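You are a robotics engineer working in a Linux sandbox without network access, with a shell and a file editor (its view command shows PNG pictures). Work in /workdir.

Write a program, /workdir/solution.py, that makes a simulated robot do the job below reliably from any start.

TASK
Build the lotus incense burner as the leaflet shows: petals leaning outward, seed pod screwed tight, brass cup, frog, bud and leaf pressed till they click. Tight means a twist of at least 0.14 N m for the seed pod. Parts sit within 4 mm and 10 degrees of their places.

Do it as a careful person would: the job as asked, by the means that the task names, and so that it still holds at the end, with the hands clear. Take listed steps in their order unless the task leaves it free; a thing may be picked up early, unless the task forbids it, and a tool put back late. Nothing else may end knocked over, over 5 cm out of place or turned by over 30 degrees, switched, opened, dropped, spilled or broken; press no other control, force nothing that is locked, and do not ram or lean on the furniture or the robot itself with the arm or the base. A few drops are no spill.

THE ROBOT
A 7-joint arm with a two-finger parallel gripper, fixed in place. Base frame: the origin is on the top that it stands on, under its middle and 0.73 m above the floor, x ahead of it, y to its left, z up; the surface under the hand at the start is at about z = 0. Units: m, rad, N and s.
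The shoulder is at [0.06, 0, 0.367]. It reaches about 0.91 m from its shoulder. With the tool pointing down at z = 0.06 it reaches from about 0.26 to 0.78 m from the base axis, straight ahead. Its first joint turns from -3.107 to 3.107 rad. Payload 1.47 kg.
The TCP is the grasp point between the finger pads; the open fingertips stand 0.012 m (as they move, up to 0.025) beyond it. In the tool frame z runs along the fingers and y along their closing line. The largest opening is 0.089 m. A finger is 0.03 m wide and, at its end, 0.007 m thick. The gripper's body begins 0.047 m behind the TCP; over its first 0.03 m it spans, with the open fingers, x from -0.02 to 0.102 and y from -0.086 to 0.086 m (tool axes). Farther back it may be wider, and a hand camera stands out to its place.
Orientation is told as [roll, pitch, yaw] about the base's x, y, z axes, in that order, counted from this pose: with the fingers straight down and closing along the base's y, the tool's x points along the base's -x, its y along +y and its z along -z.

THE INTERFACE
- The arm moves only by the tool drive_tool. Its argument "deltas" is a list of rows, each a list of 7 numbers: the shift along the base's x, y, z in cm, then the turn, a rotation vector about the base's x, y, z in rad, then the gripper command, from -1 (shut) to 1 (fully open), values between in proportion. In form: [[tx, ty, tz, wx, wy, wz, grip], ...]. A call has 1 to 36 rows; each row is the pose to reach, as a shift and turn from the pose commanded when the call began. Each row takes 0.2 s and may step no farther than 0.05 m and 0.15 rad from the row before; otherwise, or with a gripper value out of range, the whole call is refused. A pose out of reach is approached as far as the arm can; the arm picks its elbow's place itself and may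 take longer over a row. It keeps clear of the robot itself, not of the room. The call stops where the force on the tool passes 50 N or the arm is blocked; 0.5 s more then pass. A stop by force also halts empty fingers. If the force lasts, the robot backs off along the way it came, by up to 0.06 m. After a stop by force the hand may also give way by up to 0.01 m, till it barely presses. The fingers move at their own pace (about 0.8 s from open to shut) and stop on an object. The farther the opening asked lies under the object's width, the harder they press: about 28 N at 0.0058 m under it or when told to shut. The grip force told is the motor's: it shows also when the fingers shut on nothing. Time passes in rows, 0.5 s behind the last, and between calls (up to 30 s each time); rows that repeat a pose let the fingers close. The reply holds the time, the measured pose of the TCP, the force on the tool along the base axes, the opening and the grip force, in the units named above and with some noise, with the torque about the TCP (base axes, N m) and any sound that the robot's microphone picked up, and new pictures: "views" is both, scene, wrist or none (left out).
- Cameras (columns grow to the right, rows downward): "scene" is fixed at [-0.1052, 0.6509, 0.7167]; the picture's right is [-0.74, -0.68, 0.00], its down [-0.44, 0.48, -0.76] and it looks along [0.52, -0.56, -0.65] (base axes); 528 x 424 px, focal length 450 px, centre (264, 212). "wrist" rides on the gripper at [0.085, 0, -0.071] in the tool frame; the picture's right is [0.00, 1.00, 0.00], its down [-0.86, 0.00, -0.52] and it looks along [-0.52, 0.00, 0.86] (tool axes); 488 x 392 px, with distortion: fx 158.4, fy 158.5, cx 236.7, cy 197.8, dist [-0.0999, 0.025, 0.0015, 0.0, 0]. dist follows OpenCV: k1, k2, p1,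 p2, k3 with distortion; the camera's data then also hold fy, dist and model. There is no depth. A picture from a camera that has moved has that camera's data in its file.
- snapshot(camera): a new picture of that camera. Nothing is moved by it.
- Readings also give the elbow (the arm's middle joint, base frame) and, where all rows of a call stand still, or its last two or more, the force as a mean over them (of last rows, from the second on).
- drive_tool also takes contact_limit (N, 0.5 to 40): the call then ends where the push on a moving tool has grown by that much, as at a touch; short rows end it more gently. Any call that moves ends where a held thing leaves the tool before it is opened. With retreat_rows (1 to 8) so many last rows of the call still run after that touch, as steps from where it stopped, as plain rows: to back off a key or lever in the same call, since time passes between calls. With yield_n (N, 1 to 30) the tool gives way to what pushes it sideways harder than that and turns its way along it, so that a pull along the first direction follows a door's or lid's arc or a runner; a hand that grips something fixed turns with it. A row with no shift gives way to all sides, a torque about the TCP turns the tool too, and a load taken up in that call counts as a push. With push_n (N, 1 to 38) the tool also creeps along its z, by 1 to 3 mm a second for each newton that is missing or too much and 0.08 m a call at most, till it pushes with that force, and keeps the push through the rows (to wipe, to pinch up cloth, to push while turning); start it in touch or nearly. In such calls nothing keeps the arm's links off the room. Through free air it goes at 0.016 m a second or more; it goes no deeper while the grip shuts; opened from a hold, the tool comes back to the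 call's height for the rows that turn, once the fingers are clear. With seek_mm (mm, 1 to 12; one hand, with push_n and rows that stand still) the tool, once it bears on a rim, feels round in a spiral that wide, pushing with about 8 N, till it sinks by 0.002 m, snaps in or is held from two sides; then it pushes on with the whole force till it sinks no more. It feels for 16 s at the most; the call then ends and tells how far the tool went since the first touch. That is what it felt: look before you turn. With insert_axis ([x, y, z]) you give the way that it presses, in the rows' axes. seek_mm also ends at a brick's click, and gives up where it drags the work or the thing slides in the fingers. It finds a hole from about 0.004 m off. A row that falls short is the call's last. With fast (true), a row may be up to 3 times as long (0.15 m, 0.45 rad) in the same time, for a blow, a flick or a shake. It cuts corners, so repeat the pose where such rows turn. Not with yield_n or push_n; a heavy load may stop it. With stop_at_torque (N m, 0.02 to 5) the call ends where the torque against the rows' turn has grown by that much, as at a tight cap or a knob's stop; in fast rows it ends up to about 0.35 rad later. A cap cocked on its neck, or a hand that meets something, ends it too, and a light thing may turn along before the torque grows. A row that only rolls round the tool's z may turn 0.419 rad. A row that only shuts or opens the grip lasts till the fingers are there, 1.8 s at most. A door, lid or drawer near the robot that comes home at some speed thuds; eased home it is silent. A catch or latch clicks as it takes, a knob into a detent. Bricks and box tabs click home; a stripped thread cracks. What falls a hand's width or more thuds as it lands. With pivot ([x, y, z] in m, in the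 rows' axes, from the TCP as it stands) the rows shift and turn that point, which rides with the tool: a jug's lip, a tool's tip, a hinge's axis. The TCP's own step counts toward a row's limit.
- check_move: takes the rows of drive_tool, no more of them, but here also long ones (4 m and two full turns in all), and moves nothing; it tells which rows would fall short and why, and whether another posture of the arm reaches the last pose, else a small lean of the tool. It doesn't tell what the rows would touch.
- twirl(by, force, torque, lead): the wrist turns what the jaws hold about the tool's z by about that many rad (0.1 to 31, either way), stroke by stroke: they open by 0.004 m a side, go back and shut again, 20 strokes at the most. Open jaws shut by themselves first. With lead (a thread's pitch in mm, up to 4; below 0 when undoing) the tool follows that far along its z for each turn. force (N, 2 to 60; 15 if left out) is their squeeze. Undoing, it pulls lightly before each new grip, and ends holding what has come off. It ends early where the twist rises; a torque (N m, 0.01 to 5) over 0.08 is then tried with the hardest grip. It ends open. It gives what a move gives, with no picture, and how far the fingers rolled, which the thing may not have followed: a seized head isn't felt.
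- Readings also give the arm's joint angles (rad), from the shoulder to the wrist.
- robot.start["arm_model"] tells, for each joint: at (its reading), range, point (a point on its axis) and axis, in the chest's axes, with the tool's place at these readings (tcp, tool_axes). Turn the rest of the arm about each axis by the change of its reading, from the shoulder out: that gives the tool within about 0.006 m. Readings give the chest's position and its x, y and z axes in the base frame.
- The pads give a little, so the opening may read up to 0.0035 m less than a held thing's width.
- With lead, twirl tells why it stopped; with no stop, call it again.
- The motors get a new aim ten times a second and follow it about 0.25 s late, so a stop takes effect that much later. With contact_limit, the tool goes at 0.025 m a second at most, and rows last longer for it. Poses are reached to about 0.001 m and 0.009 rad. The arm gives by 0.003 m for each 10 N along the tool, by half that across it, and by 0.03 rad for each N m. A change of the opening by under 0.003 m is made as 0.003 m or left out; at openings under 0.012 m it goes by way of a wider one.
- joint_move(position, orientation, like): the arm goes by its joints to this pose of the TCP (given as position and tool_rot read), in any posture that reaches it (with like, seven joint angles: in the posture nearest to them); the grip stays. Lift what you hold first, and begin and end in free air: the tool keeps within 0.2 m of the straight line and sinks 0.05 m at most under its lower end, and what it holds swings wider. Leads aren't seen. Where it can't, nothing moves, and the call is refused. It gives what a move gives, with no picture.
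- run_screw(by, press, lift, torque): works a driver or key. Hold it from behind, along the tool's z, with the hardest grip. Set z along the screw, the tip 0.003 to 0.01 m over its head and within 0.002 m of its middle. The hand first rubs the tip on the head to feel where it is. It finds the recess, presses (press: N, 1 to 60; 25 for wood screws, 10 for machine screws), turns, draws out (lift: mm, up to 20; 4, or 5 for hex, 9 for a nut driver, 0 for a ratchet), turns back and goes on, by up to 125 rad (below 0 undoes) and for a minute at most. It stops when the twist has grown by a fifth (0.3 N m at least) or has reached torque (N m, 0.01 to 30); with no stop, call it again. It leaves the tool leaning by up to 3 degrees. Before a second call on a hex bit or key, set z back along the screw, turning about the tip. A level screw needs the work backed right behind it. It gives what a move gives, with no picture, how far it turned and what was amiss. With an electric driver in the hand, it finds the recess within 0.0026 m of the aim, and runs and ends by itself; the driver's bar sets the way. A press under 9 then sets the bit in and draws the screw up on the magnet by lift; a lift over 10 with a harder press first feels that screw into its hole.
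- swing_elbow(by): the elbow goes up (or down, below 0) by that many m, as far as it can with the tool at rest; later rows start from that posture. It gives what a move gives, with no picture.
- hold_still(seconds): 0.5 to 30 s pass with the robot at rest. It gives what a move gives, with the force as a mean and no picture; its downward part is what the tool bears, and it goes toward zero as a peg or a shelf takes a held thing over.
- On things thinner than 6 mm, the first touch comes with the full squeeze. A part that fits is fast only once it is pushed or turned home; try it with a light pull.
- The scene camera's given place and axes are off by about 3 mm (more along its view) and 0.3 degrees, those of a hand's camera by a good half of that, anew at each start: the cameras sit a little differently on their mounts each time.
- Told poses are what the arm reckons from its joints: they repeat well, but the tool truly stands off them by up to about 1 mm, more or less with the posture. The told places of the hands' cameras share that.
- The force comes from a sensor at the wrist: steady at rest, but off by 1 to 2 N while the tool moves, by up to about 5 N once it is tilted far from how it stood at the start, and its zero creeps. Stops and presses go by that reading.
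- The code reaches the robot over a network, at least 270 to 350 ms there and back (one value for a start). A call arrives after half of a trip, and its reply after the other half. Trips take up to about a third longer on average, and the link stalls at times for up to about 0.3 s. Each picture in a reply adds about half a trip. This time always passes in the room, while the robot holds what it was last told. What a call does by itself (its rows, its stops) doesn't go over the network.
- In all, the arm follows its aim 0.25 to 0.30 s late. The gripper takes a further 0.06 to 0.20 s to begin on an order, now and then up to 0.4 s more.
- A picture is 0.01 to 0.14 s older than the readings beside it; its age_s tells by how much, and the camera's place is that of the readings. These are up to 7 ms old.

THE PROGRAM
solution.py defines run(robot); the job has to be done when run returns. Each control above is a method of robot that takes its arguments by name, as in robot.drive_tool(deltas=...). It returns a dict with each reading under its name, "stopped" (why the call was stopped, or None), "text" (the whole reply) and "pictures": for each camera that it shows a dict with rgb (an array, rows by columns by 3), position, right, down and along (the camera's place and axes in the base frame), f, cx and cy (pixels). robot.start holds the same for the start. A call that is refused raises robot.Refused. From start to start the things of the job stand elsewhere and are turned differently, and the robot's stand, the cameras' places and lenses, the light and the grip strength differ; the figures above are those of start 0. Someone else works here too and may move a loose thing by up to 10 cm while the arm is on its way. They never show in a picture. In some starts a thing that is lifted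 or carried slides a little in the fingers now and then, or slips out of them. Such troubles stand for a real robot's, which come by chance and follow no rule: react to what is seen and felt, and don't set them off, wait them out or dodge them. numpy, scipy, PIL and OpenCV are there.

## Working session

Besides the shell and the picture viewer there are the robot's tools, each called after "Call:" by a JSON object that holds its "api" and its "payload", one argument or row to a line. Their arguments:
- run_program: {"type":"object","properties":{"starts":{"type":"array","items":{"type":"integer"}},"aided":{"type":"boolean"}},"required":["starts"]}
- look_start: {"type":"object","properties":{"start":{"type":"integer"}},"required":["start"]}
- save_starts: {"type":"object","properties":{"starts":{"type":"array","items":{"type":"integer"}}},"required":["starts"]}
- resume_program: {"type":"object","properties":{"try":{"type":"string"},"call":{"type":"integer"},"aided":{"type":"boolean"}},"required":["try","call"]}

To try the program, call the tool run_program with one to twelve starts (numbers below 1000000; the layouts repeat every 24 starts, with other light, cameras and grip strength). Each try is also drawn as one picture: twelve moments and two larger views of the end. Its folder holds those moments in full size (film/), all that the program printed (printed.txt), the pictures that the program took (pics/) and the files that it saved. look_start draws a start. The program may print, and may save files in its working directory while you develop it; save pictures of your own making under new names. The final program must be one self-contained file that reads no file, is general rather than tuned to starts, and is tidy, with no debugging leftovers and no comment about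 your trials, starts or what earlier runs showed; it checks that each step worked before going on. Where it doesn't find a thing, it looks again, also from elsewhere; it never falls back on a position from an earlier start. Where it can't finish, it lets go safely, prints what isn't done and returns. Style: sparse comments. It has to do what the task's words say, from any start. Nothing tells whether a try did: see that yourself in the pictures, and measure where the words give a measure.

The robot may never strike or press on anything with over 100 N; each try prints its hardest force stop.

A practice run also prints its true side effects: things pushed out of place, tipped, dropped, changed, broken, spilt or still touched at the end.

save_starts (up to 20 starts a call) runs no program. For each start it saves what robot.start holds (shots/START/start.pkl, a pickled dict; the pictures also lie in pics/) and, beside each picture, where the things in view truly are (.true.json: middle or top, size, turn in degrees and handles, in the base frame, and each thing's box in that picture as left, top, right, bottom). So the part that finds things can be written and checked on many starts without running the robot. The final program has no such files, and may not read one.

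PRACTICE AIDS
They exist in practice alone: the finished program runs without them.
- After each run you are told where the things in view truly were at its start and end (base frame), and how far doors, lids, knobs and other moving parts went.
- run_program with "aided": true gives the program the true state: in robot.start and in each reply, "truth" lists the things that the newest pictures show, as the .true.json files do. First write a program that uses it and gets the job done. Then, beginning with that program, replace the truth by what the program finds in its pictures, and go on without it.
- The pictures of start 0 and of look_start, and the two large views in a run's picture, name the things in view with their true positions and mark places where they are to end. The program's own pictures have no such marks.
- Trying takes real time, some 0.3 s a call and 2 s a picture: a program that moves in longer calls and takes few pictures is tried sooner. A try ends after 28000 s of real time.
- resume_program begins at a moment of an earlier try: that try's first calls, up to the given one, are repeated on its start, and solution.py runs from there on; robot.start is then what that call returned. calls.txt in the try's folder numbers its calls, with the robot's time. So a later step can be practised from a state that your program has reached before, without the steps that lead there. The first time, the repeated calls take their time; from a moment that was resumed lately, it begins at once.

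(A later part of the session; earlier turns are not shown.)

```bash
cd /workdir && cat src/30_view.py src/40_chain.py
```

```text
# ---------------------------------------------------------------- seeing

class Lens:
    """What all pictures share: the camera's true seat, the colour of the light and the leaflet's board."""

    def __init__(self):
        self.correction = np.eye(4)
        self.light = np.ones(3)
        self.board = None


class View:
    def __init__(self, picture, lens, opening):
        self.lens, self.opening = lens, opening
        self.rgb = picture['rgb']
        self.told = frame(np.stack([picture[k] for k in ('right', 'down', 'along')], 1), picture['position'])
        self.focal = np.array([picture['f'], picture.get('fy', picture['f'])])
        self.centre = np.array([picture['cx'], picture['cy']])
        self.dist = np.array(picture.get('dist', np.zeros(5)), float)
        self.nudge = np.eye(4)
        self.cache = {}

    @property
    def T(self):
        return self.told @ self.lens.correction @ self.nudge

    def kept(self, name, make):
        if name not in self.cache:
            self.cache[name] = make()
        return self.cache[name]

    def project(self, local):
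        k1, k2, p1, p2, _ = self.dist.tolist()
        depth = np.maximum(local[..., 2], 1e-3)
        x, y = np.clip(local[..., 0] / depth, -3, 3), np.clip(local[..., 1] / depth, -3, 3)
        r2 = x * x + y * y
        gain = 1 + r2 * (k1 + k2 * r2) + 2 * (p1 * y + p2 * x)
        return np.stack([x * gain + p2 * r2, y * gain + p1 * r2], -1) * self.focal + self.centre

    def pixels(self, points):
        return self.project(put(inv(self.T), points))

    def rays(self, pixels):
        matrix = np.array([[self.focal[0], 0, self.centre[0]], [0, self.focal[1], self.centre[1]], [0, 0, 1]])
        flat = cv2.undistortPoints(np.array(pixels, float).reshape(-1, 1, 2), matrix, self.dist)[:, 0]
        return unit(np.c_[flat, np.ones(len(flat))]) @ self.T[:3, :3].T

    def inside(self, pixels, margin=0):
        return ((pixels >= margin) & (pixels <= np.array(self.rgb.shape[1::-1]) - 1 - margin)).all(-1)

    def read(self, image, pixels):
        """The image's values at the nearest pixels, or at its border."""
        index = np.round(pixels).astype('i4')
        return image[np.clip(index[..., 1], 0, image.shape[0] - 1), np.clip(index[..., 0], 0, image.shape[1] - 1)]

    def hand_mask(self):
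        """Where the picture shows the hand, or ends."""
        def make():
            mask = np.zeros(self.rgb.shape[:2], 'u1')
            to_camera = inv(CAMERA @ self.lens.correction)
            blocks = hand_blocks(self.opening, self.opening)[:5]
            for (x0, x1, y0, y1, z), back in zip(blocks, np.r_[blocks[1:4, 4] - 2 * MM, -0.075, -0.09]):
                for side in (1, -1):
                    corners = lattice((x0, x1), np.linspace(y0, y1, 4) * side, np.linspace(back, z, 4))
                    corners = self.project(put(to_camera, corners))
                    cv2.fillConvexPoly(mask, cv2.convexHull(np.round(corners).astype('i4')), 1)
            mask[:3], mask[:, 0], mask[:, -1], mask[int(0.79 * len(mask)):] = 1, 1, 1, 1
            return cv2.dilate(mask, np.ones((3, 3), 'u1')) > 0
        return self.kept('hand', make)

    def shows(self, points, pixels):
        """Whether the points are hidden neither by the hand nor by the leaflet."""
        free = ~self.read(self.hand_mask(), pixels)
        if self.lens.board is not None:
            eye, local = put(inv(self.lens.board), self.T[:3, 3]), put(inv(self.lens.board), points)
            hit = eye + (local - eye) * (eye[0] / (eye[0] - local[..., :1] + 1e-9))
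            free = free & ~((local[..., 0] * eye[0] < 0) & (np.abs(hit[..., 1]) < 0.215) & (hit[..., 2] < 0.305))
        return free

    def tones(self):
        """Per pixel two log colour ratios and the log brightness, all against the table top's."""
        def make():
            logs = np.log(cv2.GaussianBlur(self.rgb.astype('f4'), (0, 0), 0.6) / self.lens.light.astype('f4') + 0.08)
            red, blue, level = logs[..., 0] - logs[..., 1], logs[..., 2] - logs[..., 1], logs.mean(-1)
            plain = (np.hypot(red, blue) < 0.08) & (np.abs(level) < 0.7) & ~self.hand_mask()
            small = (slice(None, None, 4),) * 2
            weight, around = plain[small].astype('f4'), 0.08
            for _ in range(3):
                total = cv2.GaussianBlur(weight, (0, 0), 7) + 0.02
                around = (cv2.GaussianBlur(weight * level[small], (0, 0), 7) + 0.02 * np.mean(around)) / total
                weight = plain[small] / (1 + ((level[small] - around) / 0.12) ** 4)
            return np.dstack([red, blue, level - cv2.resize(around, level.shape[::-1])])
        return self.kept('tones', make)

    def paint(self, paint, blur=0.0):
        """How much each pixel looks like that paint, from 0 to 1."""
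        def make():
            if blur:
                return cv2.GaussianBlur(self.paint(paint), (0, 0), blur)
            red, blue, level = np.moveaxis(self.tones(), -1, 0)
            hue, slack, low, high, dim, bright = PAINTS[paint]
            strength = np.hypot(red, blue)
            off = np.abs((np.arctan2(blue, red) - hue * DEG + np.pi) % (2 * np.pi) - np.pi)
            misfit = np.square(np.maximum(off - slack * DEG, 0) * strength / (0.015 + 0.06 * strength)) * (slack < 90)
            misfit += np.square((strength - np.clip(strength, low, high)) / (0.02 + 0.18 * low))
            misfit += np.square((level - np.clip(level, dim, bright)) / 0.09)
            return np.exp(-0.5 * misfit).astype('f4')
        return self.kept((paint, blur), make)

    def edges(self, at, normal, reach):
        """Offset along each normal of the nearest clear edge, and how clear it is."""
        steps = np.arange(-reach - 2, reach + 2.01, 0.5)
        line, side = at[:, None] + steps[:, None] * normal[:, None], normal[:, None, ::-1] * (0.7, -0.7)
        image = self.kept('image', lambda: self.rgb.astype('f4') * np.float32(110 / self.lens.light))
        profile = sum(cv2.remap(image, (line + s * side).astype('f4'), None, cv2.INTER_CUBIC,
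                                borderMode=cv2.BORDER_REPLICATE) for s in (-1, 0, 1)) / 3
        slope, steps = profile[:, 2:] - profile[:, :-2], steps[2:-2]
        grey = slope.mean(-1, keepdims=True)
        strength = np.sqrt(grey[..., 0] ** 2 + 3 * ((slope - grey) ** 2).sum(-1))
        left, peak, right = strength[:, :-2], strength[:, 1:-1], strength[:, 2:]
        merit = (peak >= right) & (peak > left) & (np.abs(steps) <= reach)
        merit = merit * np.sqrt(peak) * np.minimum(peak / 8, 1) * np.exp(-0.6 * (steps / reach) ** 2)
        best = merit.argmax(1)
        left, peak, right = (a[np.arange(len(at)), best] for a in (left, peak, right))
        offset = steps[best] + 0.25 * (left - right) / np.minimum(left - 2 * peak + right, -1e-6)
        found = merit.max(1) > 0
        return offset * found, np.clip((peak - 2) / 12, 0, 1) * found


def twist(x):
    return pose(x[3:], x[:3])


def spread(T, slide, lift, tip, spin):
    """Covariance of a pose, in its own axes, from deviations along and about the level and upright axes."""
    axes = np.kron(np.eye(2), T[:3, :3])
    return axes.T @ np.diag(np.square([slide, slide, lift, tip, tip, spin])) @ axes


def fit(shape, T, prior, views, reaches, covers=(), ground=None, slack=0.25 * MM, calibrate=False):
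    """Fits a shape's edges to the views, past the covers (shape, pose) and above the ground.

    Returns the pose, its covariance and the share of the outline that lies on edges.
    """
    if not views:
        return T, prior, 0.0
    size = 12 + 6 * len(views)
    lens, start, seat = views[0].lens, T, views[0].lens.correction
    stiffness = np.diag(1 / np.square(np.r_[np.ones(6), np.repeat((2 * MM, 0.004) if calibrate else (1e-7, 1e-7), 3),
                                            np.tile(np.repeat((slack, 2.5 * slack), 3), len(views))]))
    stiffness[:6, :6] = inv(prior)
    x, support = np.zeros(size), 0.0
    masks = [cover_masks(view, covers, put(T, shape.centre), shape.size) for view in views]
    for reach in reaches:
        rows, misses, weights, lengths = [], [], [], []
        for k, (view, mask) in enumerate(zip(views, masks)):
            points, normal, length = shape.outline(view, T)
            world = put(T, points)
            at, depth = view.pixels(world), norm(world - view.T[:3, 3], axis=1)
            seen = view.shows(world, at) & (view.read(mask, at) > depth)
            if ground:
                seen &= ~sunk(world, ground)
            if seen.sum() < 4:
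                continue
            points, normal, length, world, at = (a[seen] for a in (points, normal, length, world, at))
            miss, clear = view.edges(at, normal, reach)
            pull = np.stack([((view.pixels(world + d) - at) * normal).sum(1) for d in np.eye(3) * 1e-5], 1) * 1e5
            row = np.zeros((len(at), size))
            own, held = pull @ T[:3, :3], pull @ view.T[:3, :3]
            row[:, :6] = np.hstack([own, np.cross(points, own)])
            row[:, 6:12] = -np.hstack([held, np.cross(put(inv(view.T), world), held)])
            row[:, 12 + 6 * k:18 + 6 * k] = row[:, 6:12]
            rows.append(row), misses.append(miss), weights.append(length * clear), lengths.append(length)
        if not rows:
            support, hessian = 0.0, stiffness
            break
        J, miss, weight, step = np.vstack(rows), np.concatenate(misses), np.concatenate(weights), np.zeros(size)
        for scale in np.maximum(reach * np.array([0.8, 0.4, 0.25, 0.25]), 0.35):
            trust = weight / (1 + ((miss - J @ step) / scale) ** 2) ** 1.5 / 0.45 ** 2
            hessian = J.T @ (trust[:, None] * J) + stiffness
            step = np.linalg.solve(hessian, J.T @ (trust * miss) - stiffness @ x)
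        x += step
        support = (weight * np.exp(-((miss - J @ step) / 0.7) ** 2)).sum() / np.concatenate(lengths).sum()
        T, lens.correction = start @ twist(x[:6]), seat @ twist(x[6:12]) if calibrate else seat
        for view, nudge in zip(views, x[12:].reshape(-1, 6)):
            view.nudge = twist(nudge)
    for view in views:
        view.nudge = np.eye(4)
    return T, inv(hessian)[:6, :6], support


def sunk(points, ground):
    height = ground(points)
    return (height > 0) & (points[..., 2] < height + 1 * MM)


def cover_masks(view, covers, centre, size):
    """Per pixel the distance from which on something is hidden by the covers."""
    depth, eye = np.full(view.rgb.shape[:2], 9.0, 'f4'), view.T[:3, 3]
    for shape, T in covers:
        middle = put(T, shape.centre)
        if norm(np.cross(middle - eye, unit(centre - eye))) < shape.size + size:
            mask = cv2.dilate(shape.draw(view, T, np.zeros(depth.shape, 'u1')), np.ones((5, 5), 'u1')) > 0
            depth[mask] = np.minimum(depth[mask], norm(middle - eye) - 0.3 * shape.size)
    return depth


def likeness(shape, poses, views, blur, ground=None):
    """For each pose the seen area that has the shape's paints less that which has not, and the seen area."""
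    points, normals, area, paints = shape.spots[:, :3], shape.spots[:, 3:6], shape.spots[:, 6], shape.spots[:, 7]
    area = area / area.sum()
    if ground:
        area = area * ~sunk(put(poses, points), ground)
    score, total = np.zeros(len(poses)), np.full(len(poses), 1e-6)
    for view in views:
        T = (inv(view.T) @ poses).astype('f4')
        local = put(T, points)
        facing = -(normals @ np.swapaxes(T[:, :3, :3], 1, 2) * unit(local)).sum(-1)
        at = view.project(local)
        weight = area * np.maximum(facing, 0) * ~view.read(view.hand_mask(), at) / len(views)
        for paint in set(shape.paints):
            i = paints == paint
            score += (weight[:, i] * (1.5 * view.read(view.paint(paint, blur), at[:, i]) - 0.5)).sum(1)
        total += weight.sum(1)
    return score, total


def drawn(view, things):
    mask = np.zeros(view.rgb.shape[:2], 'u1')
    for shape, T in things:
        if put(inv(view.T) @ T, shape.centre)[2] > 0.04:
            shape.draw(view, T, mask)
    return mask


def halo(shape, T, view, covers):
    """How much of the shape's main paint lies just outside its outline."""
    points, normal, length = shape.outline(view, T)
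    at = view.pixels(put(T, points)) + 2.5 * normal
    length = length * (view.read(cover_masks(view, covers, put(T, shape.centre), shape.size), at) > 8)
    outside = view.read(drawn(view, [(shape, T)]), at) == 0
    return (length * outside * view.read(view.paint(shape.paints[0]), at)).sum() / (length.sum() + 1e-9)


def climb(merit, poses, pivot, steps, random, keep=24):
    """Improves the best of the poses by random steps (shift, turn) about their pivot; the best come first."""
    values = merit(poses, 0)
    for stage, (slide, turn) in enumerate(steps):
        order = np.argsort(-values)[:max(keep, 3 * keep >> stage)]
        poses, count = poses[order], len(order)
        moves = pose(random.normal(size=(count, 14, 3)) * turn, random.normal(size=(count, 14, 3)) * slide)
        moves[:, 0] = np.eye(4)
        centres = pose(at=put(poses, [pivot]))
        tries = centres @ moves @ inv(centres) @ poses[:, None]
        values = merit(tries.reshape(-1, 4, 4), stage / len(steps)).reshape(count, -1)
        poses, values = tries[np.arange(count), values.argmax(1)], values.max(1)
    return poses[np.argsort(-values)]


def nearest_views(views, point, count):
    """The nearest views that show the point, from different sides."""
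    views = [v for v in views if v.shows(point, v.pixels(point)) and v.inside(v.pixels(point), 12)]
    chosen = []
    for view in sorted(views, key=lambda v: norm(v.T[:3, 3] - point)):
        if all(unit(view.T[:3, 3] - point) @ unit(v.T[:3, 3] - point) < 0.985 for v in chosen):
            chosen.append(view)
    return chosen[:count]


def votes(views, paint, points, size, known=()):
    """How well the views agree on a patch of that paint and about that size at the points, known things aside."""
    score, total = np.zeros(len(points)), np.zeros(len(points))
    for view in views:
        at, far = view.pixels(points), norm(points - view.T[:3, 3], axis=1)
        taken = drawn(view, [(shape, T) for shape, T in known if paint in shape.paints])
        image = view.paint(paint) * (1 - cv2.dilate(taken, np.ones((3, 3), 'u1')))
        blur = max(0.25 * size * view.focal[0] / (view.T[2, 3] + 0.05), 0.6)
        patch = cv2.GaussianBlur(image, (0, 0), blur) - cv2.GaussianBlur(image, (0, 0), 4 * blur)
        weight = view.shows(points, at) * np.minimum(0.4 / far, 1.2) ** 3
        score += weight * view.read(patch, at)
        total += weight
    return score / (total + 0.6)


def table_colour(views):
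    """The colour of the top, as the commonest dull colour in the views."""
    colours = np.vstack([view.rgb[4:220:3, ::3].reshape(-1, 3) for view in views]) + 1.0
    ratios = np.log(colours[:, ::2] / colours[:, 1:2])
    mode = np.median(ratios, 0)
    for _ in range(8):
        near = norm(ratios - mode, axis=1) < 0.06
        mode = np.median(ratios[near], 0)
    return np.median(colours[near, 1]) * np.exp([mode[0], 0, mode[1]])


# ---------------------------------------------------------------- the arm

class Chain:
    """Kinematics of the arm, for many postures at once."""

    def __init__(self, start):
        model, chest = start['arm_model'], np.array(start['chest position'])
        self.rest = np.array(model['at'])
        self.low, self.high = np.array(model['range']).T
        self.points = np.array(model['point']) + chest
        self.axes = unit(np.array(model['axis'], float))
        self.tool = frame(np.array(model['tool_axes']).T, np.array(model['tcp']) + chest)
        self.foot = self.points[0] * (1, 1, 0)
        self.cross = np.cross(np.eye(3), self.axes[:, None])

    def forward(self, q):
        """Tool poses, joint points and joint axes."""
        R, t = np.tile(np.eye(3), (len(q), 1, 1)), np.zeros((len(q), 3))
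        points, axes = [], []
        for point, axis, K, angle in zip(self.points, self.axes, self.cross, (q - self.rest).T):
            points.append(R @ point + t)
            axes.append(R @ axis)
            R = R @ (np.eye(3) + np.sin(angle)[:, None, None] * K + (1 - np.cos(angle))[:, None, None] * (K @ K))
            t = points[-1] - R @ point
        T = np.tile(np.eye(4), (len(q), 1, 1))
        T[:, :3, :3], T[:, :3, 3] = R, t
        return T @ self.tool, np.stack(points, 1), np.stack(axes, 1)

    def solve(self, T, q, rounds=30):
        """Postures near q that reach T, and whether they do."""
        q, todo = np.array(q, float), np.arange(len(T))
        low, high = self.low + 0.12, self.high - 0.12
        for _ in range(rounds):
            now, points, axes = self.forward(q[todo])
            error = np.hstack([T[todo, :3, 3] - now[:, :3, 3], 0.25 * rotvec(T[todo] @ inv(now))])
            busy = np.abs(error).max(1) > 0.5 * MM
            todo, error, now, points, axes = todo[busy], error[busy], now[busy], points[busy], axes[busy]
            if not len(todo):
                break
            J = np.concatenate([np.cross(axes, now[:, None, :3, 3] - points), 0.25 * axes], -1)
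            for _ in range(2):
                normal = np.swapaxes(J, 1, 2) @ J + 2e-4 * np.eye(6)
                step = (J @ np.linalg.solve(normal, error[..., None]))[..., 0]
                J[((q[todo] <= low) & (step < 0)) | ((q[todo] >= high) & (step > 0))] = 0
            step *= np.minimum(1, 0.5 / (np.abs(step).max(1, keepdims=True) + 1e-9))
            q[todo] = np.clip(q[todo] + step, low, high)
        done = np.ones(len(T), bool)
        done[todo] = False
        return q, done

    def seeds(self, T, swing, flip):
        """Rough postures for T with the elbow swung aside and the wrist flipped or not."""
        wrist = T[:, :3, 3] - 0.247 * T[:, :3, 2] - self.points[0]
        wrist -= unit(wrist * (1, 1, 0)) * (-0.06 if flip else 0.06)
        span = np.clip(norm(wrist, axis=1), 0.15, 0.63)
        bend = np.arccos(np.clip((span ** 2 - 0.298 ** 2 - 0.351 ** 2) / (2 * 0.298 * 0.351), -1, 1))
        lift = np.arctan2(0.351 * np.sin(bend), 0.298 + 0.351 * np.cos(bend))
        q = np.zeros((len(T), 7))
        q[:, 0] = heading(wrist) - 0.8 * swing
        q[:, 1] = np.arctan2(norm(wrist[:, :2], axis=1), wrist[:, 2]) - lift - 0.18
        q[:, 2] = swing
        q[:, 3] = bend + 0.4
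        _, _, axes = self.forward(q)
        along, hinge, z = axes[:, 4], axes[:, 5], T[:, :3, 2]
        wanted = unit(np.cross(along, z)) * (-1 if flip else 1)
        q[:, 4] = np.arctan2((np.cross(hinge, wanted) * along).sum(1), (hinge * wanted).sum(1))
        q[:, 5] = np.arccos(np.clip((along * z).sum(1), -1, 1)) * (-1 if flip else 1)
        q[:, 6] = rotvec(inv(self.forward(q)[0]) @ T)[:, 2]
        return np.clip(q, self.low + 0.12, self.high - 0.12)

    def balls(self, q):
        """Centres of the balls, of radii BALLS, that cover the links."""
        T, points, axes = self.forward(q)
        elbow, wrist = points[:, 3], points[:, 4]
        centres = [elbow] + [wrist - s * axes[:, 4] for s in (0.3, 0.22, 0.15, 0.08)]
        centres += [wrist + s * axes[:, 5] for s in (-0.03, 0.03)]
        centres += [T[:, :3, 3] - s * T[:, :3, 2] for s in (0.27, 0.22, 0.17, 0.12)]
        return np.stack(centres, 1)


BALLS = np.array([75, 60, 52, 52, 52, 52, 52, 48, 48, 48, 48]) * MM
```

```bash
cd /workdir && cat src/50_hand.py src/65_clutter.py
```

```text
WIDEST = 0.089
CAMERA = frame(np.array([(0, 1, 0), (-0.8555, 0, -0.5178), (-0.5178, 0, 0.8555)]).T, (0.085, 0, -0.071))


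def fingertip(opening):
    return np.sqrt((55 * MM) ** 2 - (opening / 2 - 9 * MM) ** 2) - 29.7 * MM


def hand_blocks(inner, outer):
    """The hand as blocks (x from, x to, |y| from, |y| to, z to) that reach back along the tool without end."""
    a, b, tip = inner / 2 / MM, outer / 2 / MM, fingertip(inner) / MM
    return MM * np.array([(-15, 15, a, b + 7, tip), (-15, 15, a, b + 12, tip - 18), (-17, 17, a, b + 24, tip - 37),
                          (-19, 19, a, b + 40, tip - 51), (-23, 23, -1, 56, -45), (-40, 40, -1, 52, -75),
                          (20, 84, -1, 23, -66), (80, 117, -1, 23, -57)])


def block_corners(blocks):
    return np.vstack([lattice(b[:2], (-b[3], b[3]), (b[4], -0.1)) for b in blocks])


class HandField:
    """Distances to the hand with its fingers anywhere between two openings, on a grid of 1 mm in the tool's frame."""
    LOW, HIGH, FAR = np.array([-70, 0, -170]), np.array([145, 115, 52]), 20 * MM

    def __init__(self, inner, outer):
        blocks = hand_blocks(inner, outer)
        self.corners = block_corners(blocks)
        x, y, z = (np.arange(a, b + 1, dtype='f4') * np.float32(MM) for a, b in zip(self.LOW, self.HIGH))
        best = np.full((len(x), len(y), len(z)), self.FAR ** 2, 'f4')
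        for x0, x1, y0, y1, z1 in blocks.astype('f4'):
            dx, dy, dz = ((v - np.clip(v, a, b)) ** 2 for v, a, b in ((x, x0, x1), (y, y0, y1), (z, -0.15, z1)))
            np.minimum(best, dx[:, None, None] + dy[:, None] + dz, out=best)
        self.grid = np.sqrt(best).astype('f2')

    def room(self, points, offsets):
        """The least distance of the points (tool's frame) from the hand, moved by each of the offsets."""
        points = np.round(np.c_[points[:, 0], np.abs(points[:, 1]), points[:, 2]] / MM).astype('i4') - self.LOW
        top = self.HIGH - self.LOW
        points = points[((points >= 0) & (points <= top)).all(1)]
        points = points[self.grid[tuple(points.T)] < 0.99 * self.FAR]
        moved = np.clip(points - np.round(offsets / MM).astype('i4')[:, None], 0, top)
        return self.grid[moved[..., 0], moved[..., 1], moved[..., 2]].min(1, initial=self.FAR)


def own_body(foot):
    """Points on the robot's mounting plate, its post and its column."""
    plate = lattice(np.arange(-140, 141, 10), np.arange(-215, 216, 10), (0, 35, 70, 100)) * MM
    rings = lattice(np.arange(0, 6.28, 0.25), np.arange(0.1, 0.44, 0.015))
    post = lattice(np.arange(0, 6.28, 0.6), np.arange(0.1, 0.9, 0.015))
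    return np.vstack([plate, polar(rings[:, 0], 0.066, rings[:, 1]) + foot,
                      polar(post[:, 0], 0.03, post[:, 1]) + (-0.09, 0.16, 0)])


class Space:
    """What stands about, as points above a flat top."""

    def __init__(self, chain, fine=(), rough=(), ground=None):
        self.chain, self.ground = chain, ground
        self.own = cKDTree(own_body(chain.foot))
        self.fine = np.vstack([np.zeros((0, 3)), *fine])
        self.rough = np.vstack([self.own.data, *rough])
        self.others = cKDTree(np.vstack([[(0, 0, -1)], thinned(self.fine, 8 * MM), *rough]))

    def hand_room(self, T, offsets, field):
        """For poses close together and each offset: the hand's room to things, also when raised, and to the ground."""
        corners = put(T, (field.corners[field.corners[:, 2] > -0.09] + offsets[:, None]).reshape(-1, 3))
        floor = (corners[..., 2] - self.ground(corners)).reshape(len(T), len(offsets), -1).min(-1)
        room, centre = np.zeros(floor.shape), T[:, :3, 3].mean(0)
        far = norm(self.fine - centre, axis=1)
        fine = np.vstack([self.fine[far < 0.05], thinned(self.fine[(far >= 0.05) & (far < 0.2)], 4 * MM)])
        fine = fine[(fine[:, 2] > self.ground(fine) + 0.5 * MM) | (fine[:, 2] > self.ground(centre[None]) + 2 * MM)]
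        coarse = thinned(fine, 4 * MM)
        fine = np.vstack([fine] + [(coarse - h * UP)[coarse[:, 2] > h] for h in (0.01, 0.022, 0.04)])
        rough = self.rough[norm(self.rough - centre, axis=1) < 0.22]
        for i in np.flatnonzero(floor.max(1) > 0):
            near, clutter = (field.room(put(inv(T[i]), points), offsets) for points in (fine, rough))
            room[i] = np.minimum(near, clutter - 4 * MM)
        return room, floor

    def arm_room(self, q):
        balls = self.chain.balls(q)
        room = np.minimum(self.others.query(balls, distance_upper_bound=0.15)[0], balls[..., 2]) - BALLS
        own = self.own.query(balls[:, 2:], distance_upper_bound=0.15)[0] - BALLS[2:]
        return np.minimum(room.min(1), own.min(1))

    def travel_room(self, q, opening, load):
        """Free room around arm, hand and load in postures q, roughly."""
        T = self.chain.forward(q)[0]
        tip, half = fingertip(opening), opening / 2
        points = np.vstack([block_corners(hand_blocks(opening, opening)[[0, 3, 7]]), load,
                            lattice([0], (-half, 0, half), (tip, 0, -0.03)), [(0.06, 0, -0.07)]])
        points = put(T, points)
        room = np.minimum(self.others.query(points, distance_upper_bound=0.1)[0], points[..., 2] - 0.03)
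        room = np.minimum(room, self.own.query(points, distance_upper_bound=0.1)[0])
        return np.minimum(room.min(1), self.arm_room(q) + 0.01)

    def postures(self, T, near):
        """For each pose the best posture and its cost, which is infinite where there is none."""
        best, costs = np.zeros((len(T), 7)), np.full(len(T), np.inf)
        chain = self.chain
        starts = [np.tile(near, (len(T), 1))]
        starts += [chain.seeds(T, swing, flip) for swing, flip in SWINGS]
        for seed in starts:
            q, done = chain.solve(T, seed)
            i = np.flatnonzero(done)
            if not len(i):
                continue
            q, room = q[i], self.arm_room(q[i])
            slack = np.minimum(q - chain.low, chain.high - q).min(1)
            cost = (0.5 * np.abs(q[:, 2]) + 0.35 * np.abs(q[:, 4]) + 0.12 * np.abs(q - near).max(1)
                    + 1.5 * (q[:, 5] < 0) + 3 * np.maximum(0.35 - np.abs(q[:, 5]), 0)
                    + 4 * np.maximum(0.35 - slack, 0) + 3 * np.maximum(1.0 - q[:, 3], 0)
                    + 40 * np.maximum(0.045 - room, 0))
            better = (room > 0.012) & (cost < costs[i])
            best[i[better]], costs[i[better]] = q[better], cost[better]
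        return best, costs


SWINGS = ((0, False), (0.6, False), (-0.6, False), (1.2, False), (-1.2, False), (0.7, True), (-0.7, True))


class Hand:
    """The robot's calls, with the commanded pose kept track of."""

    def __init__(self, robot):
        self.robot, self.chain = robot, Chain(robot.start)
        self.opening, self.load = WIDEST, np.zeros((0, 3))
        self.random = np.random.default_rng(0)
        self.note(robot.start)
        self.aim = self.at

    def note(self, reply):
        self.reply = reply
        self.at = frame(Rotation.from_euler('xyz', reply['tool_rot']).as_matrix() @ TOOL_DOWN, reply['position'])
        self.q, self.width = np.array(reply['joint angles']), reply['grip_width']
        self.force = np.array(reply['contact_force'])
        return reply

    def rows(self, path):
        grip = np.clip(2 * self.opening / WIDEST - 1, -1, 1)
        return [[*(100 * (T[:3, 3] - self.aim[:3, 3])).tolist(), *rotvec(T @ inv(self.aim)).tolist(), float(grip)]
                for T in path]

    def drive(self, path, **options):
        reply = self.note(self.robot.drive_tool(deltas=self.rows(path), **options))
        self.aim = self.at if reply['stopped'] or 'short' in reply['text'] else path[-1]
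        return reply

    def line(self, goal, speed):
        far, turn = gap(self.aim, goal)
        count = int(np.clip(np.ceil(max(far / (0.2 * speed), turn / 0.1)), 1, 34))
        return list(between(self.aim, goal, np.arange(1, count + 1) / count))

    def move(self, goal, speed=0.1, **options):
        return self.drive(self.line(goal, speed) + [goal], **options)

    def can_move(self, *goals):
        return 'every row is in reach' in self.robot.check_move(deltas=self.rows(goals))['text']

    def grip(self, opening, **options):
        self.opening = opening
        return self.drive([self.aim] * 3, **options)

    def jump(self, T, q):
        angles = Rotation.from_matrix(T[:3, :3] @ TOOL_DOWN).as_euler('xyz')
        try:
            self.note(self.robot.joint_move(position=T[:3, 3].tolist(), orientation=angles.tolist(), like=q.tolist()))
        except self.robot.Refused as refusal:
            raise Setback(f'the arm cannot get there ({refusal})')
        self.aim = T
        if self.reply['stopped'] or gap(self.at, T)[0] > 8 * MM:
            self.aim = self.at
            raise Setback('the arm was stopped on its way')

    def route(self, goal, space):
        """Postures that lead to the goal through free air."""
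        ends = space.travel_room(np.array([self.q, goal]), self.opening, self.load)

        def free(route):
            legs = [np.linspace(a, b, int(np.abs(b - a).max() / 0.05) + 3) for a, b in zip(route, route[1:])]
            q = np.vstack(legs)
            away = np.stack([np.abs(q - end).max(1) for end in (self.q, goal)], 1)
            needed = np.minimum((ends - 4 * MM + 0.06 * away).min(1), 0.04)
            return (space.travel_room(q, self.opening, self.load) >= needed).all()

        def raised(q, by):
            T = self.chain.forward(q[None])[0]
            out = T[0, :3, 3] * (1, 1, 0) - self.chain.foot
            return self.chain.solve(shift(by * UP + 2 * by * (0.4 * unit(out) - out)) @ T, q[None])[0][0]

        middle = (self.q + goal) / 2
        routes = [[]] + [[raised(middle, h)] for h in (0.06, 0.15)]
        routes += [[raised(self.q, h), raised(goal, h)] for h in (0.08, 0.16, 0.26)]
        for _ in range(60):
            via = np.clip(middle + self.random.normal(0, 0.4, 7), self.chain.low + 0.3, self.chain.high - 0.3)
            routes.append([raised(self.q, 0.12), raised(via, 0.2), raised(goal, 0.12)])
            while routes:
                route = [self.q, *routes.pop(0), goal]
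                if free(route):
                    return route
        raise Setback('no free way for the arm')

    def legs(self, a, b):
        """Splits a joint move till the tool keeps near its straight line."""
        path = self.chain.forward(np.linspace(a, b, 9))[0][:, :3, 3]
        bow = norm(path - np.linspace(path[0], path[-1], 9), axis=1).max()
        if bow < 0.14 and path[:, 2].min() > min(path[0, 2], path[-1, 2]) - 0.03:
            return [b]
        return self.legs(a, (a + b) / 2) + self.legs((a + b) / 2, b)

    def travel(self, T, q, space):
        route = self.route(q, space)
        stops = [stop for a, b in zip(route, route[1:]) for stop in self.legs(a, b)]
        for stop in stops[:-1]:
            self.jump(self.chain.forward(stop[None])[0][0], stop)
        self.jump(T, q)

    def face(self, target, eyes, space, limit=0.02):
        """Takes the camera to the handiest of the given places, with the target in its free view."""
        rays = unit(np.asarray(target) - np.atleast_2d(eyes))
        turns = unit(np.cross(UP, rays + (1e-6, 0, 0))) * np.arccos(rays[:, 2:])
        sights = pose(turns, np.atleast_2d(eyes))[:, None, None] @ yawed(np.arange(0, 360, 30) * DEG)[:, None]
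        T = (sights @ pose(np.outer((-8 * DEG, -22 * DEG), (1, 0, 0))) @ inv(CAMERA)).reshape(-1, 4, 4)
        T = T[T[:, 2, 2] < -0.5]
        q, cost = space.postures(T, self.q)
        cost += 0.25 * np.abs(q - self.q).max(1) + 1.5 * (1 + T[:, 2, 2])
        cost[space.travel_room(q, self.opening, self.load) < limit] = np.inf
        for i in np.argsort(cost)[:4]:
            if np.isfinite(cost[i]):
                try:
                    self.travel(T[i], q[i], space)
                    return True
                except Setback:
                    continue
        return False


class Clutter:
    """Room that no picture has shown to be empty, as a grid of cells over the top."""
    STEP = 8 * MM

    def __init__(self, world):
        self.world = world
        side, heights = np.arange(-0.72, 0.72, self.STEP), np.arange(0.006, 0.165, self.STEP)
        self.cells = (lattice(side, side, heights) + world.dish.T[:3, 3] * LEVEL).astype('f4')
        self.shape = len(side), len(side), len(heights)
        self.unknown = np.flatnonzero(world.in_reach(self.cells))
        self.points = np.zeros((0, 3))

    def clear_pixels(self, view):
        world = self.world
        clear = view.paint(TOP, 0.7) > 0.45
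        for fixture in [world.dish, *world.racks]:
            clear |= (drawn(view, [(fixture.shape, fixture.T)]) > 0) & (view.paint(fixture.shape.paints[0], 0.7) > 0.3)
        known = world.covers() + [(HUB, world.dish.T), (LEAFLET, world.leaflet), (PLATE, np.eye(4))]
        clear |= cv2.dilate(drawn(view, known), np.ones((5, 5), 'u1')) > 0
        clear = cv2.morphologyEx(clear.astype('u1'), cv2.MORPH_OPEN, np.ones((3, 3), 'u1'))
        return cv2.morphologyEx(clear, cv2.MORPH_CLOSE, np.ones((7, 7), 'u1')) > 0

    def carve(self, views):
        for view in views:
            cells = self.cells[self.unknown]
            at = view.pixels(cells)
            self.unknown = self.unknown[~(view.read(self.clear_pixels(view), at) & view.shows(cells, at))]
        solid = np.zeros(self.shape, bool)
        solid.flat[self.unknown] = True
        labels = ndimage.label(solid, np.ones((3, 3, 3)))[0]
        standing = np.intersect1d(labels[..., :4], np.flatnonzero(np.bincount(labels.ravel()) > 5))
        solid &= np.isin(labels, standing)
        self.points = self.cells[(solid & ~ndimage.binary_erosion(solid)).ravel()].astype(float)

    def space(self, but=None):
        """Everything that stands about but that part."""
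        world = self.world
        board = put(world.lens.board, lattice([-0.002], np.arange(-0.21, 0.211, 0.007), np.arange(0, 0.302, 0.007)))
        base = put(world.leaflet, lattice(np.arange(0, 0.19, 0.01), (-0.2, 0.2), [0.01]))
        wall = put(world.wall, lattice([0], np.arange(-0.9, 0.9, 0.02), np.arange(0, 0.9, 0.02)))
        things = world.covers(but) + [(fixture.shape, fixture.T) for fixture in [world.dish, *world.racks]]
        return Space(world.chain, [put(T, shape.points) for shape, T in things], [self.points, board, base, wall],
                     world.ground)
```

```bash
cd /workdir && cat src/60_world.py src/75_scout.py
```

```text
# ---------------------------------------------------------------- what stands where

class Fixture:
    """The dish or a rack; edges is the shape by which it is located."""

    def __init__(self, shape, edges, T):
        self.shape, self.edges, self.T = shape, edges, T


class Site:
    """A place for a part: its seat in a fixture, reached by sinking so deep from where it first meets the opening."""

    def __init__(self, fixture, seat, depth):
        self.fixture, self.seat, self.depth = fixture, seat, depth

    @property
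    def T(self):
        return self.fixture.T @ self.seat if self.fixture else self.seat


class Part:
    def __init__(self, kind, T, merit, support):
        self.kind, self.T, self.merit, self.support = kind, T, merit, support
        self.site, self.views, self.troubles = None, [], 0

    @property
    def heart(self):
        return put(self.T, self.kind.heart)


class World:
    def __init__(self, chain, lens):
        self.chain, self.lens = chain, lens
        self.random = np.random.default_rng(1)
        self.racks, self.parts = [], []
        self.dish = self.leaflet = self.wall = None

    def peaks(self, views, paint, size, heights, centre, span, step, known=()):
        """Places where a patch of that paint may be, the likeliest first."""
        side = np.arange(-span, span + step / 2, step)
        points = lattice(side, side, heights) + centre * LEVEL
        score, free = np.zeros(len(points)), self.in_reach(points)
        score[free] = votes(views, paint, points[free], size, known)
        score = score.reshape(len(side), len(side), -1)
        best = score.max(-1)
        top = (best == ndimage.maximum_filter(best, max(int(0.6 * size / step), 3))) & (best > 0.04)
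        places = points.reshape(score.shape + (3,))[(*np.nonzero(top), score.argmax(-1)[top])]
        return places[np.argsort(-best[top])]

    def ground(self, points):
        height = np.zeros(points.shape[:-1])
        for rack in self.racks:
            local = np.abs(put(inv(rack.T), points))
            height[(local[..., 0] < 0.105) & (local[..., 1] < 0.11)] = RACK_TOP
        if self.dish is not None:
            local = put(inv(self.dish.T), points)[..., :2] / MM
            for at, radius, z in (((0, 0), 118, 10), ((0, 0), 57, 27), ((0, 0), 35, 41),
                                  (GREEN_SOCKET, 10, 25), (PINK_SOCKET, 10, 25)):
                height[norm(local - at, axis=-1) < radius] = z * MM
        return height

    def find_patch(self, views, paint, place, border):
        """The level pose near the place at which the border has that paint just inside it but not outside."""
        inner, outer = (border + by * unit(border * LEVEL) for by in (-0.012, 0.012))

        def merit(poses, _):
            return sum(sign * v.read(v.paint(paint, 1.5), v.pixels(put(poses, points))).mean(1)
                       for v in views for sign, points in ((1, inner), (-1, outer)))

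        T = shift((place + self.random.normal(0, 0.035, (600, 3))) * LEVEL) @ yawed(np.arange(600.0))
        return climb(merit, T, (0, 0, 0), [(s * MM * LEVEL, s * 0.01 * UP) for s in (12, 8, 5, 3, 2, 1)],
                     self.random, 6)[0]

    def find_dish(self, views, centre, span):
        best = None
        covers = self.covers(seated=False)
        for place in self.peaks(views, GLAZE, 0.2, [0.012], centre, span, 0.015)[:4]:
            near = nearest_views(views, place, 3)
            if not near:
                continue
            T = self.find_patch(near, GLAZE, place, polar(np.arange(0, 6.28, 0.2), 0.119, 0.013))
            turned = T @ yawed(np.arange(0, 360, 1.0) * DEG)
            score = sum(v.read(v.paint(paint, 1.5), v.pixels(put(turned, [(*np.multiply(at, MM), 0.023)])))[:, 0]
                        for v in near for paint, at in ((GREEN, GREEN_SOCKET), (PINK, PINK_SOCKET)))
            T = turned[ndimage.gaussian_filter1d(score, 3, mode='wrap').argmax()]
            T, _, support = fit(HUB, T, spread(T, 4 * MM, 0.3 * MM, 0.002, 0.04), near, (4, 3, 2, 2),
                                covers + self.seated_at(T), slack=2 * MM)
            if support > 0.35 and score.max() > 0.4 and (best is None or support > best[0]):
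                best = support, T

    def calibrate(self, views):
        """Finds the camera's true seat on the hand, together with the dish."""
        centre = self.dish.T[:3, 3]
        views = [v for v in nearest_views(views, centre, 12) if unit(v.T[:3, 3] - centre)[2] > 0.6]
        for slack, reaches in ((2 * MM, (5, 4, 3, 2)), (0.25 * MM, (4, 3, 2, 2, 1.5, 1.5))):
            self.dish.T = fit(HUB, self.dish.T, spread(self.dish.T, 4 * MM, 0.3 * MM, 0.002, 0.03), views, reaches,
                              slack=slack, calibrate=slack < MM)[0]

    def find_racks(self, views):
        found = []
        for place in self.peaks(views, WOOD, 0.2, [RACK_TOP], self.dish.T[:3, 3], 0.45, 0.015)[:3]:
            near = nearest_views(views, place, 4)
            if not near or any(norm(place - rack.T[:3, 3]) < 0.15 for rack in found):
                continue
            rough, options = self.find_patch(near, WOOD, place, PINK_RACK.meshes[0][-2]), []
            for shape, slots in ((PINK_RACK, PINK_SLOTS), (WHITE_RACK, WHITE_SLOTS)):
                for T in rough @ yawed(np.arange(4) * np.pi / 2):
                    T, _, support = fit(shape, T, spread(T, 0.01, 0.3 * MM, 0.002, 0.1), near, (6, 4, 2))
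                    middles = put(T, slots[:, :3, 3])
                    dark = np.mean([np.clip(-v.read(v.tones(), v.pixels(middles))[:, 2], 0, 1) for v in near])
                    options.append((support + 0.3 * dark, support, Fixture(shape, shape, T)))
            _, support, rack = max(options, key=lambda option: option[0])
            if support > 0.35 and np.divide(*likeness(rack.shape, rack.T[None], near, 0))[0] > 0.3:
                found.append(rack)
        return found

    def move_fixture(self, fixture, T):
        fixture.T = T
        for part in self.parts:
            if part.site:
                part.T = part.site.T

    def find_line(self, views, inner, outer, poses, turn):
        """The pose at which the inner points are most clearly brighter than the outer ones."""
        def merit(poses, stage):
            score = 0
            for view in views:
                level = view.kept('level', lambda: np.log(cv2.blur(view.rgb.mean(-1), (3, 3)) + 10))
                a, b = view.pixels(put(poses, inner)), view.pixels(put(poses, outer))
                step = np.clip(view.read(level, a) - view.read(level, b), -0.3, 0.45)
                plain = view.read(view.paint(TOP), b) + 0.3
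                score += (step * plain * ~view.read(view.hand_mask(), a) * ~view.read(view.hand_mask(), b)).mean(1)
            return score
        steps = [(s * MM * LEVEL, s * turn * UP) for s in (12, 10, 8, 6, 4, 3, 2, 1)]
        return climb(merit, poses, (0, 0, 0), steps, self.random, 10)[0]

    def find_leaflet(self, views):
        """The leaflet's board, which faces the dish, and the wall behind it."""
        self.lens.board = None
        count, across, up = 4000, np.linspace(-0.2, 0.2, 15), np.linspace(0.01, 0.13, 5)
        away = heading(self.dish.T[:3, 3] - self.chain.foot) + self.random.uniform(-1.3, 1.3, count)
        places = self.random.uniform((0.13, -0.12, 0), (0.36, 0.12, 0), (count, 3))
        poses = shift(self.dish.T[:3, 3]) @ yawed(away) @ pose(at=places)
        sides = lattice([0], (-1, 1), up)
        board = pitched(28.5 * DEG)
        inner = put(board, np.vstack([lattice([0], across, [0.007]), sides * (1, 0.203, 1)]))
        outer = np.vstack([lattice([-0.012], across, [0]), put(board, sides * (1, 0.222, 1))])
        T = self.find_line(views, inner, outer, poses, 0.005)
        self.leaflet = fit(LEAFLET, T, spread(T, 0.01, 0.5 * MM, 0.003, 0.04), nearest_views(views, T[:3, 3], 6),
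                           (6, 4, 3, 2))[0]
        self.lens.board = self.leaflet @ pitched(28.5 * DEG)
        along = np.r_[-0.5:-0.24:0.03, 0.26:0.5:0.03]
        poses = self.leaflet @ shift(self.random.uniform((0.15, 0, 0), (0.26, 0, 0), (300, 3)))
        poses = poses @ yawed(self.random.uniform(-0.08, 0.08, 300))
        self.wall = self.find_line(views, lattice([0], along, [0.012]), lattice([-0.01], along, [0]), poses, 0.002)

    def seated_at(self, dish):
        return [(p.kind.shape, dish @ p.site.seat) for p in self.parts if self.is_built_in(p)]

    def site_of(self, part):
        """The place where the part stands or lies."""
        lowest = put(part.T, part.kind.shape.hull)[:, 2].min()
        for rack in self.racks:
            local = put(inv(rack.T), part.T[:3, 3])
            if tilt_of(part.T) < 0.2 and lowest < RACK_TOP - 6 * MM and np.abs(local[:2]).max() < 0.1:
                return Site(rack, inv(rack.T) @ part.T, RACK_TOP - lowest)
        return Site(None, part.T, 0)

    def is_built_in(self, part):
        return part.site is not None and part.site.fixture is self.dish

    def covers(self, but=None, seated=True):
        return [(p.kind.shape, p.T) for p in self.parts if p is not but and (seated or not self.is_built_in(p))]

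    def search(self, kind, place, views, wide=4 * MM, guess=None, but=None):
        """The part of that kind about that place that fits the views best, at rest or in any pose."""
        shape, count, random = kind.shape, 500, self.random
        hull = thinned(shape.hull, 6 * MM)
        scale = shape.size * views[0].focal[0] / norm(place - views[0].T[:3, 3])

        def merit(poses, stage):
            lowest = put(poses, hull)[..., 2].min(1)
            blur = round(0.06 * scale + 0.5) if stage < 0.4 else 0.7
            return likeness(shape, poses, views, blur, self.ground)[0] + 8 * np.minimum(lowest + 1.5 * MM, 0)

        def alike(A, B):
            points = [(0, 0, 0), 2 * shape.centre] if kind.round else hull
            return norm(put(A, points) - put(B, points), axis=1).mean() < 0.12 * shape.size

        def best(poses, free, most, handicap):
            steps = [(s * (0.3 * MM + 0.015 * shape.size) * (1 if free else LEVEL), s * 0.04 * (1 if free else UP))
                     for s in (5, 5, 4, 3, 3, 2, 2, 1.5, 1)[::1 if free else 2]]
            tried = []
            for T in climb(merit, poses, kind.heart, steps, random, 24 if free else 6):
                if len(tried) < most and not any(alike(T, other) for other in tried):
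                    tried.append(T)
                    doubt = spread(T, 3 * MM, *((3 * MM, 0.15) if free else (0.4 * MM, 0.025)), 0.15)
                    found.append(self.refine(kind, T, doubt, views, (3, 3, 2, 1.5), but))
                    found[-1].merit -= handicap

        found, turns = [], yawed(random.uniform(0, 2 * np.pi, count))
        places = place + random.normal(0, wide, (count, 3))
        for rank, T in enumerate(kind.rests(self.ground(place[None])[0])):
            if abs(put(T, kind.heart)[2] - place[2]) < 0.02 + 3 * wide:
                best(shift(places[:150] * LEVEL) @ turns[:150] @ T, False, 1 if kind.round else 2, 0.04 * min(rank, kind.spins))
        tilts = pose(random.normal(0, (0.3, 1.0, 0), (count, 3)) + (0, 0.5 * kind.lies.max(), 0))
        best(shift(places) @ turns @ tilts @ shift(-kind.heart), True, 4, 0.1 if kind.spins else 0.02)
        if guess is not None:
            found.append(self.refine(kind, guess, spread(guess, 3 * MM, 1 * MM, 0.05, 0.15), views, (3, 3, 2, 1.5), but))
        return max(found, key=lambda part: part.merit)

    def refine(self, kind, T, doubt, views, reaches, but=None):
        shape, covers = kind.shape, self.covers(but)
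        T, _, support = fit(shape, T, doubt, views, reaches, covers, self.ground)
        score, total = likeness(shape, T[None], views, 0, self.ground)
        merit = support + np.clip(score[0] / total[0], -0.5, 1) - np.mean([halo(shape, T, v, covers) for v in views])
        return Part(kind, T, merit / 2 + 40 * min(put(T, shape.hull)[:, 2].min() + 2 * MM, 0), support)

    def in_reach(self, points):
        free = (norm(points - self.chain.foot, axis=-1) < 0.82) & (np.abs(points[..., :2]) > (0.14, 0.215)).any(-1)
        if self.wall is not None:
            x, y, z = put(inv(self.leaflet), points).T
            free &= (put(inv(self.wall), points)[..., 0] < 0) & ~((x > 0.55 * z) & (np.abs(y) < 0.21))
        return free

    def discover(self, kind, views, wanted, centre=None, span=0.62):
        """Adds parts of that kind that the views show, till there are enough good ones."""
        size = 2 * norm(np.ptp(kind.shape.meshes[0].reshape(-1, 3), axis=0)) / 3
        heights = [0.008, 0.02, 0.034, 0.048] + [0.075, 0.09, 0.105] * (kind in (BUD, LEAF))
        centre, tried, doubtful, good = self.dish.T[:3, 3] if centre is None else centre, [], [], []
        for _ in range(3):
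            known, before = self.covers() + [(HUB, self.dish.T)], len(good)
            places = self.peaks(views, kind.shape.paints[0], size, heights, centre, span, max(size / 6, 4 * MM), known)
            for place in places[:wanted + 6]:
                near = nearest_views(views, place, 3)
                if not near or any(norm(place - other) < 0.008 for other in tried):
                    continue
                tried.append(place)
                part = self.search(kind, place, near, 0.12 * size + 2 * MM)
                if self.is_new(part):
                    (good if part.merit > 0.6 else doubtful).append(part)
                    self.parts += [part] * (part in good)
                if len(good) >= wanted and kind is not CUP:
                    return good
            if len(good) in (before, wanted):
                break
        for part in sorted(doubtful, key=lambda part: -part.merit):
            if len(good) < wanted and part.merit > 0.35 and self.is_new(part):
                good.append(part)
                self.parts.append(part)
        return good

    def is_new(self, part):
        return all(norm(part.heart - other.heart) > 0.014 for other in self.parts)


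# ---------------------------------------------------------------- looking about

class Scout:
    """Takes the camera about and keeps the world up to date."""

    def __init__(self, hand):
        self.hand, self.lens = hand, Lens()
        self.world, self.clutter = World(hand.chain, self.lens), None

    def picture(self, reply=None):
        reply = reply or self.hand.drive([self.hand.aim], views='wrist')
        return View(reply['pictures']['wrist'], self.lens, self.hand.width)

    def look(self, target, eyes, space):
        return [self.picture()] if self.hand.face(target, eyes, space) else []

    def look_down(self, spot, height, space):
        out = (spot - self.hand.chain.foot) * LEVEL
        eye = self.hand.chain.foot + unit(out) * np.clip(norm(out), 0.28, 0.6) + height * UP
        return self.look(spot, eye, space) or self.look(spot, eye - 0.08 * unit(out) + 0.04 * UP, space)

    def look_round(self, target, space, turn=0.0):
        """Two close views from opposite sides."""
        out = heading(target - self.hand.chain.foot) + turn
        views = []
        for side in (1, -1):
            for angles, radius, height in (((70, 90, 110), 0.11, 0.22), ((50, 90, 130, 155), 0.11, 0.28)):
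                view = self.look(target, target + polar(out + side * np.multiply(angles, DEG), radius, height), space)
                if view:
                    views += view
                    break
        return views

    def sweep(self, spots, height, space):
        """Views down on the spots, which are given as seen from the dish toward the wall."""
        world, foot = self.world, self.hand.chain.foot
        spots = put(shift(world.dish.T[:3, 3]) @ yawed(heading(world.wall[:3, 0])), [(*spot, 0) for spot in spots])
        spots = spots[np.argsort(heading(spots - foot))][::1 if self.hand.q[0] < 0 else -1]
        return [view for spot in spots if 0.2 < norm(spot - foot) < 0.9 for view in self.look_down(spot, height, space)]

    def balance(self, views):
        self.lens.light = table_colour(views)
        for view in views:
            view.cache.clear()

    def survey(self):
        world, foot, space = self.world, self.hand.chain.foot, Space(self.hand.chain)
        views, T = [], None
        for angle in (0, 50, -50, 100, -100, 25, -25):
            views += self.look_down(foot + polar(angle * DEG, 0.32), 0.42, space)
            if views:
                self.balance(views)
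                T = world.find_dish(views, foot, 0.6)
            if T is not None:
                break
        else:
            raise Setback('the dish is nowhere to be seen')
        world.dish = Fixture(DISH, HUB, T)
        for angle, radius in ((40, 0.42), (0, 0.4), (-40, 0.42)):
            views += self.look_down(foot + polar(heading(T[:3, 3] - foot) + angle * DEG, radius), 0.41, space)
        self.balance(views)
        world.calibrate(views)
        world.find_leaflet(views)
        self.clutter = Clutter(world)
        space = self.clutter.space()
        views += self.sweep([(-0.16, 0.24), (-0.16, -0.24), (0.14, 0.3), (0.14, -0.3), (-0.12, 0.48), (-0.12, -0.48),
                             (0.18, 0.5), (0.18, -0.5)], 0.37, space)
        views += self.look_round(T[:3, 3] + 0.04 * UP, space)
        self.balance(views)
        world.calibrate(views)
        world.find_leaflet(views)
        world.racks = world.find_racks(views)
        for kind, count in ((POD, 1), (BUD, 1), (LEAF, 1), (FROG, 1), (PINK_PETAL, 5), (WHITE_PETAL, 5), (CUP, 1),
                            (CONE, 1)):
            world.discover(kind, views, count)
        self.clutter = Clutter(world)
        self.clutter.carve(views)
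        return views

    def search_for(self, kind):
        """Looks all over the top for a missing part, from other places each time."""
        world = self.world
        for _ in range(3):
            spots = lattice((-0.2, 0.14), (-0.5, -0.28, 0, 0.28, 0.5)) + world.random.uniform(-0.07, 0.07, (10, 2))
            views = self.sweep(spots, world.random.uniform(0.3, 0.38), self.clutter.space())
            if world.discover(kind, views, 1):
                self.clutter.carve(views)
                return
        raise Setback(f'the {kind.name} is nowhere to be seen')

    def find_again(self, fixture):
        world = self.world
        views = self.look_round(fixture.T[:3, 3] + 0.08 * UP, self.clutter.space())
        if fixture is world.dish:
            T = world.find_dish(views, fixture.T[:3, 3], 0.2)
        else:
            T = next((rack.T for rack in world.find_racks(views) if rack.shape is fixture.shape), None)
        if T is not None:
            world.move_fixture(fixture, T)

    def inspect(self, part):
        """Looks at a part closely; if it isn't there, the world forgets it."""
        world = self.world
        views = self.look_round(part.heart, self.clutter.space(), 0.5 * part.troubles)
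        if not views:
            raise Setback(f'no view of the {part.kind.name}')
        seen = world.search(part.kind, part.heart, views, 3 * MM, part.T, part)
        if seen.merit < 0.5:
            world.parts.remove(part)
            world.discover(part.kind, views, 1, part.heart, 0.16)
            raise Setback(f'the {part.kind.name} is not where it was')
        part.T, part.merit, part.views, part.site = seen.T, seen.merit, views, None
        self.clutter.carve(views)
```

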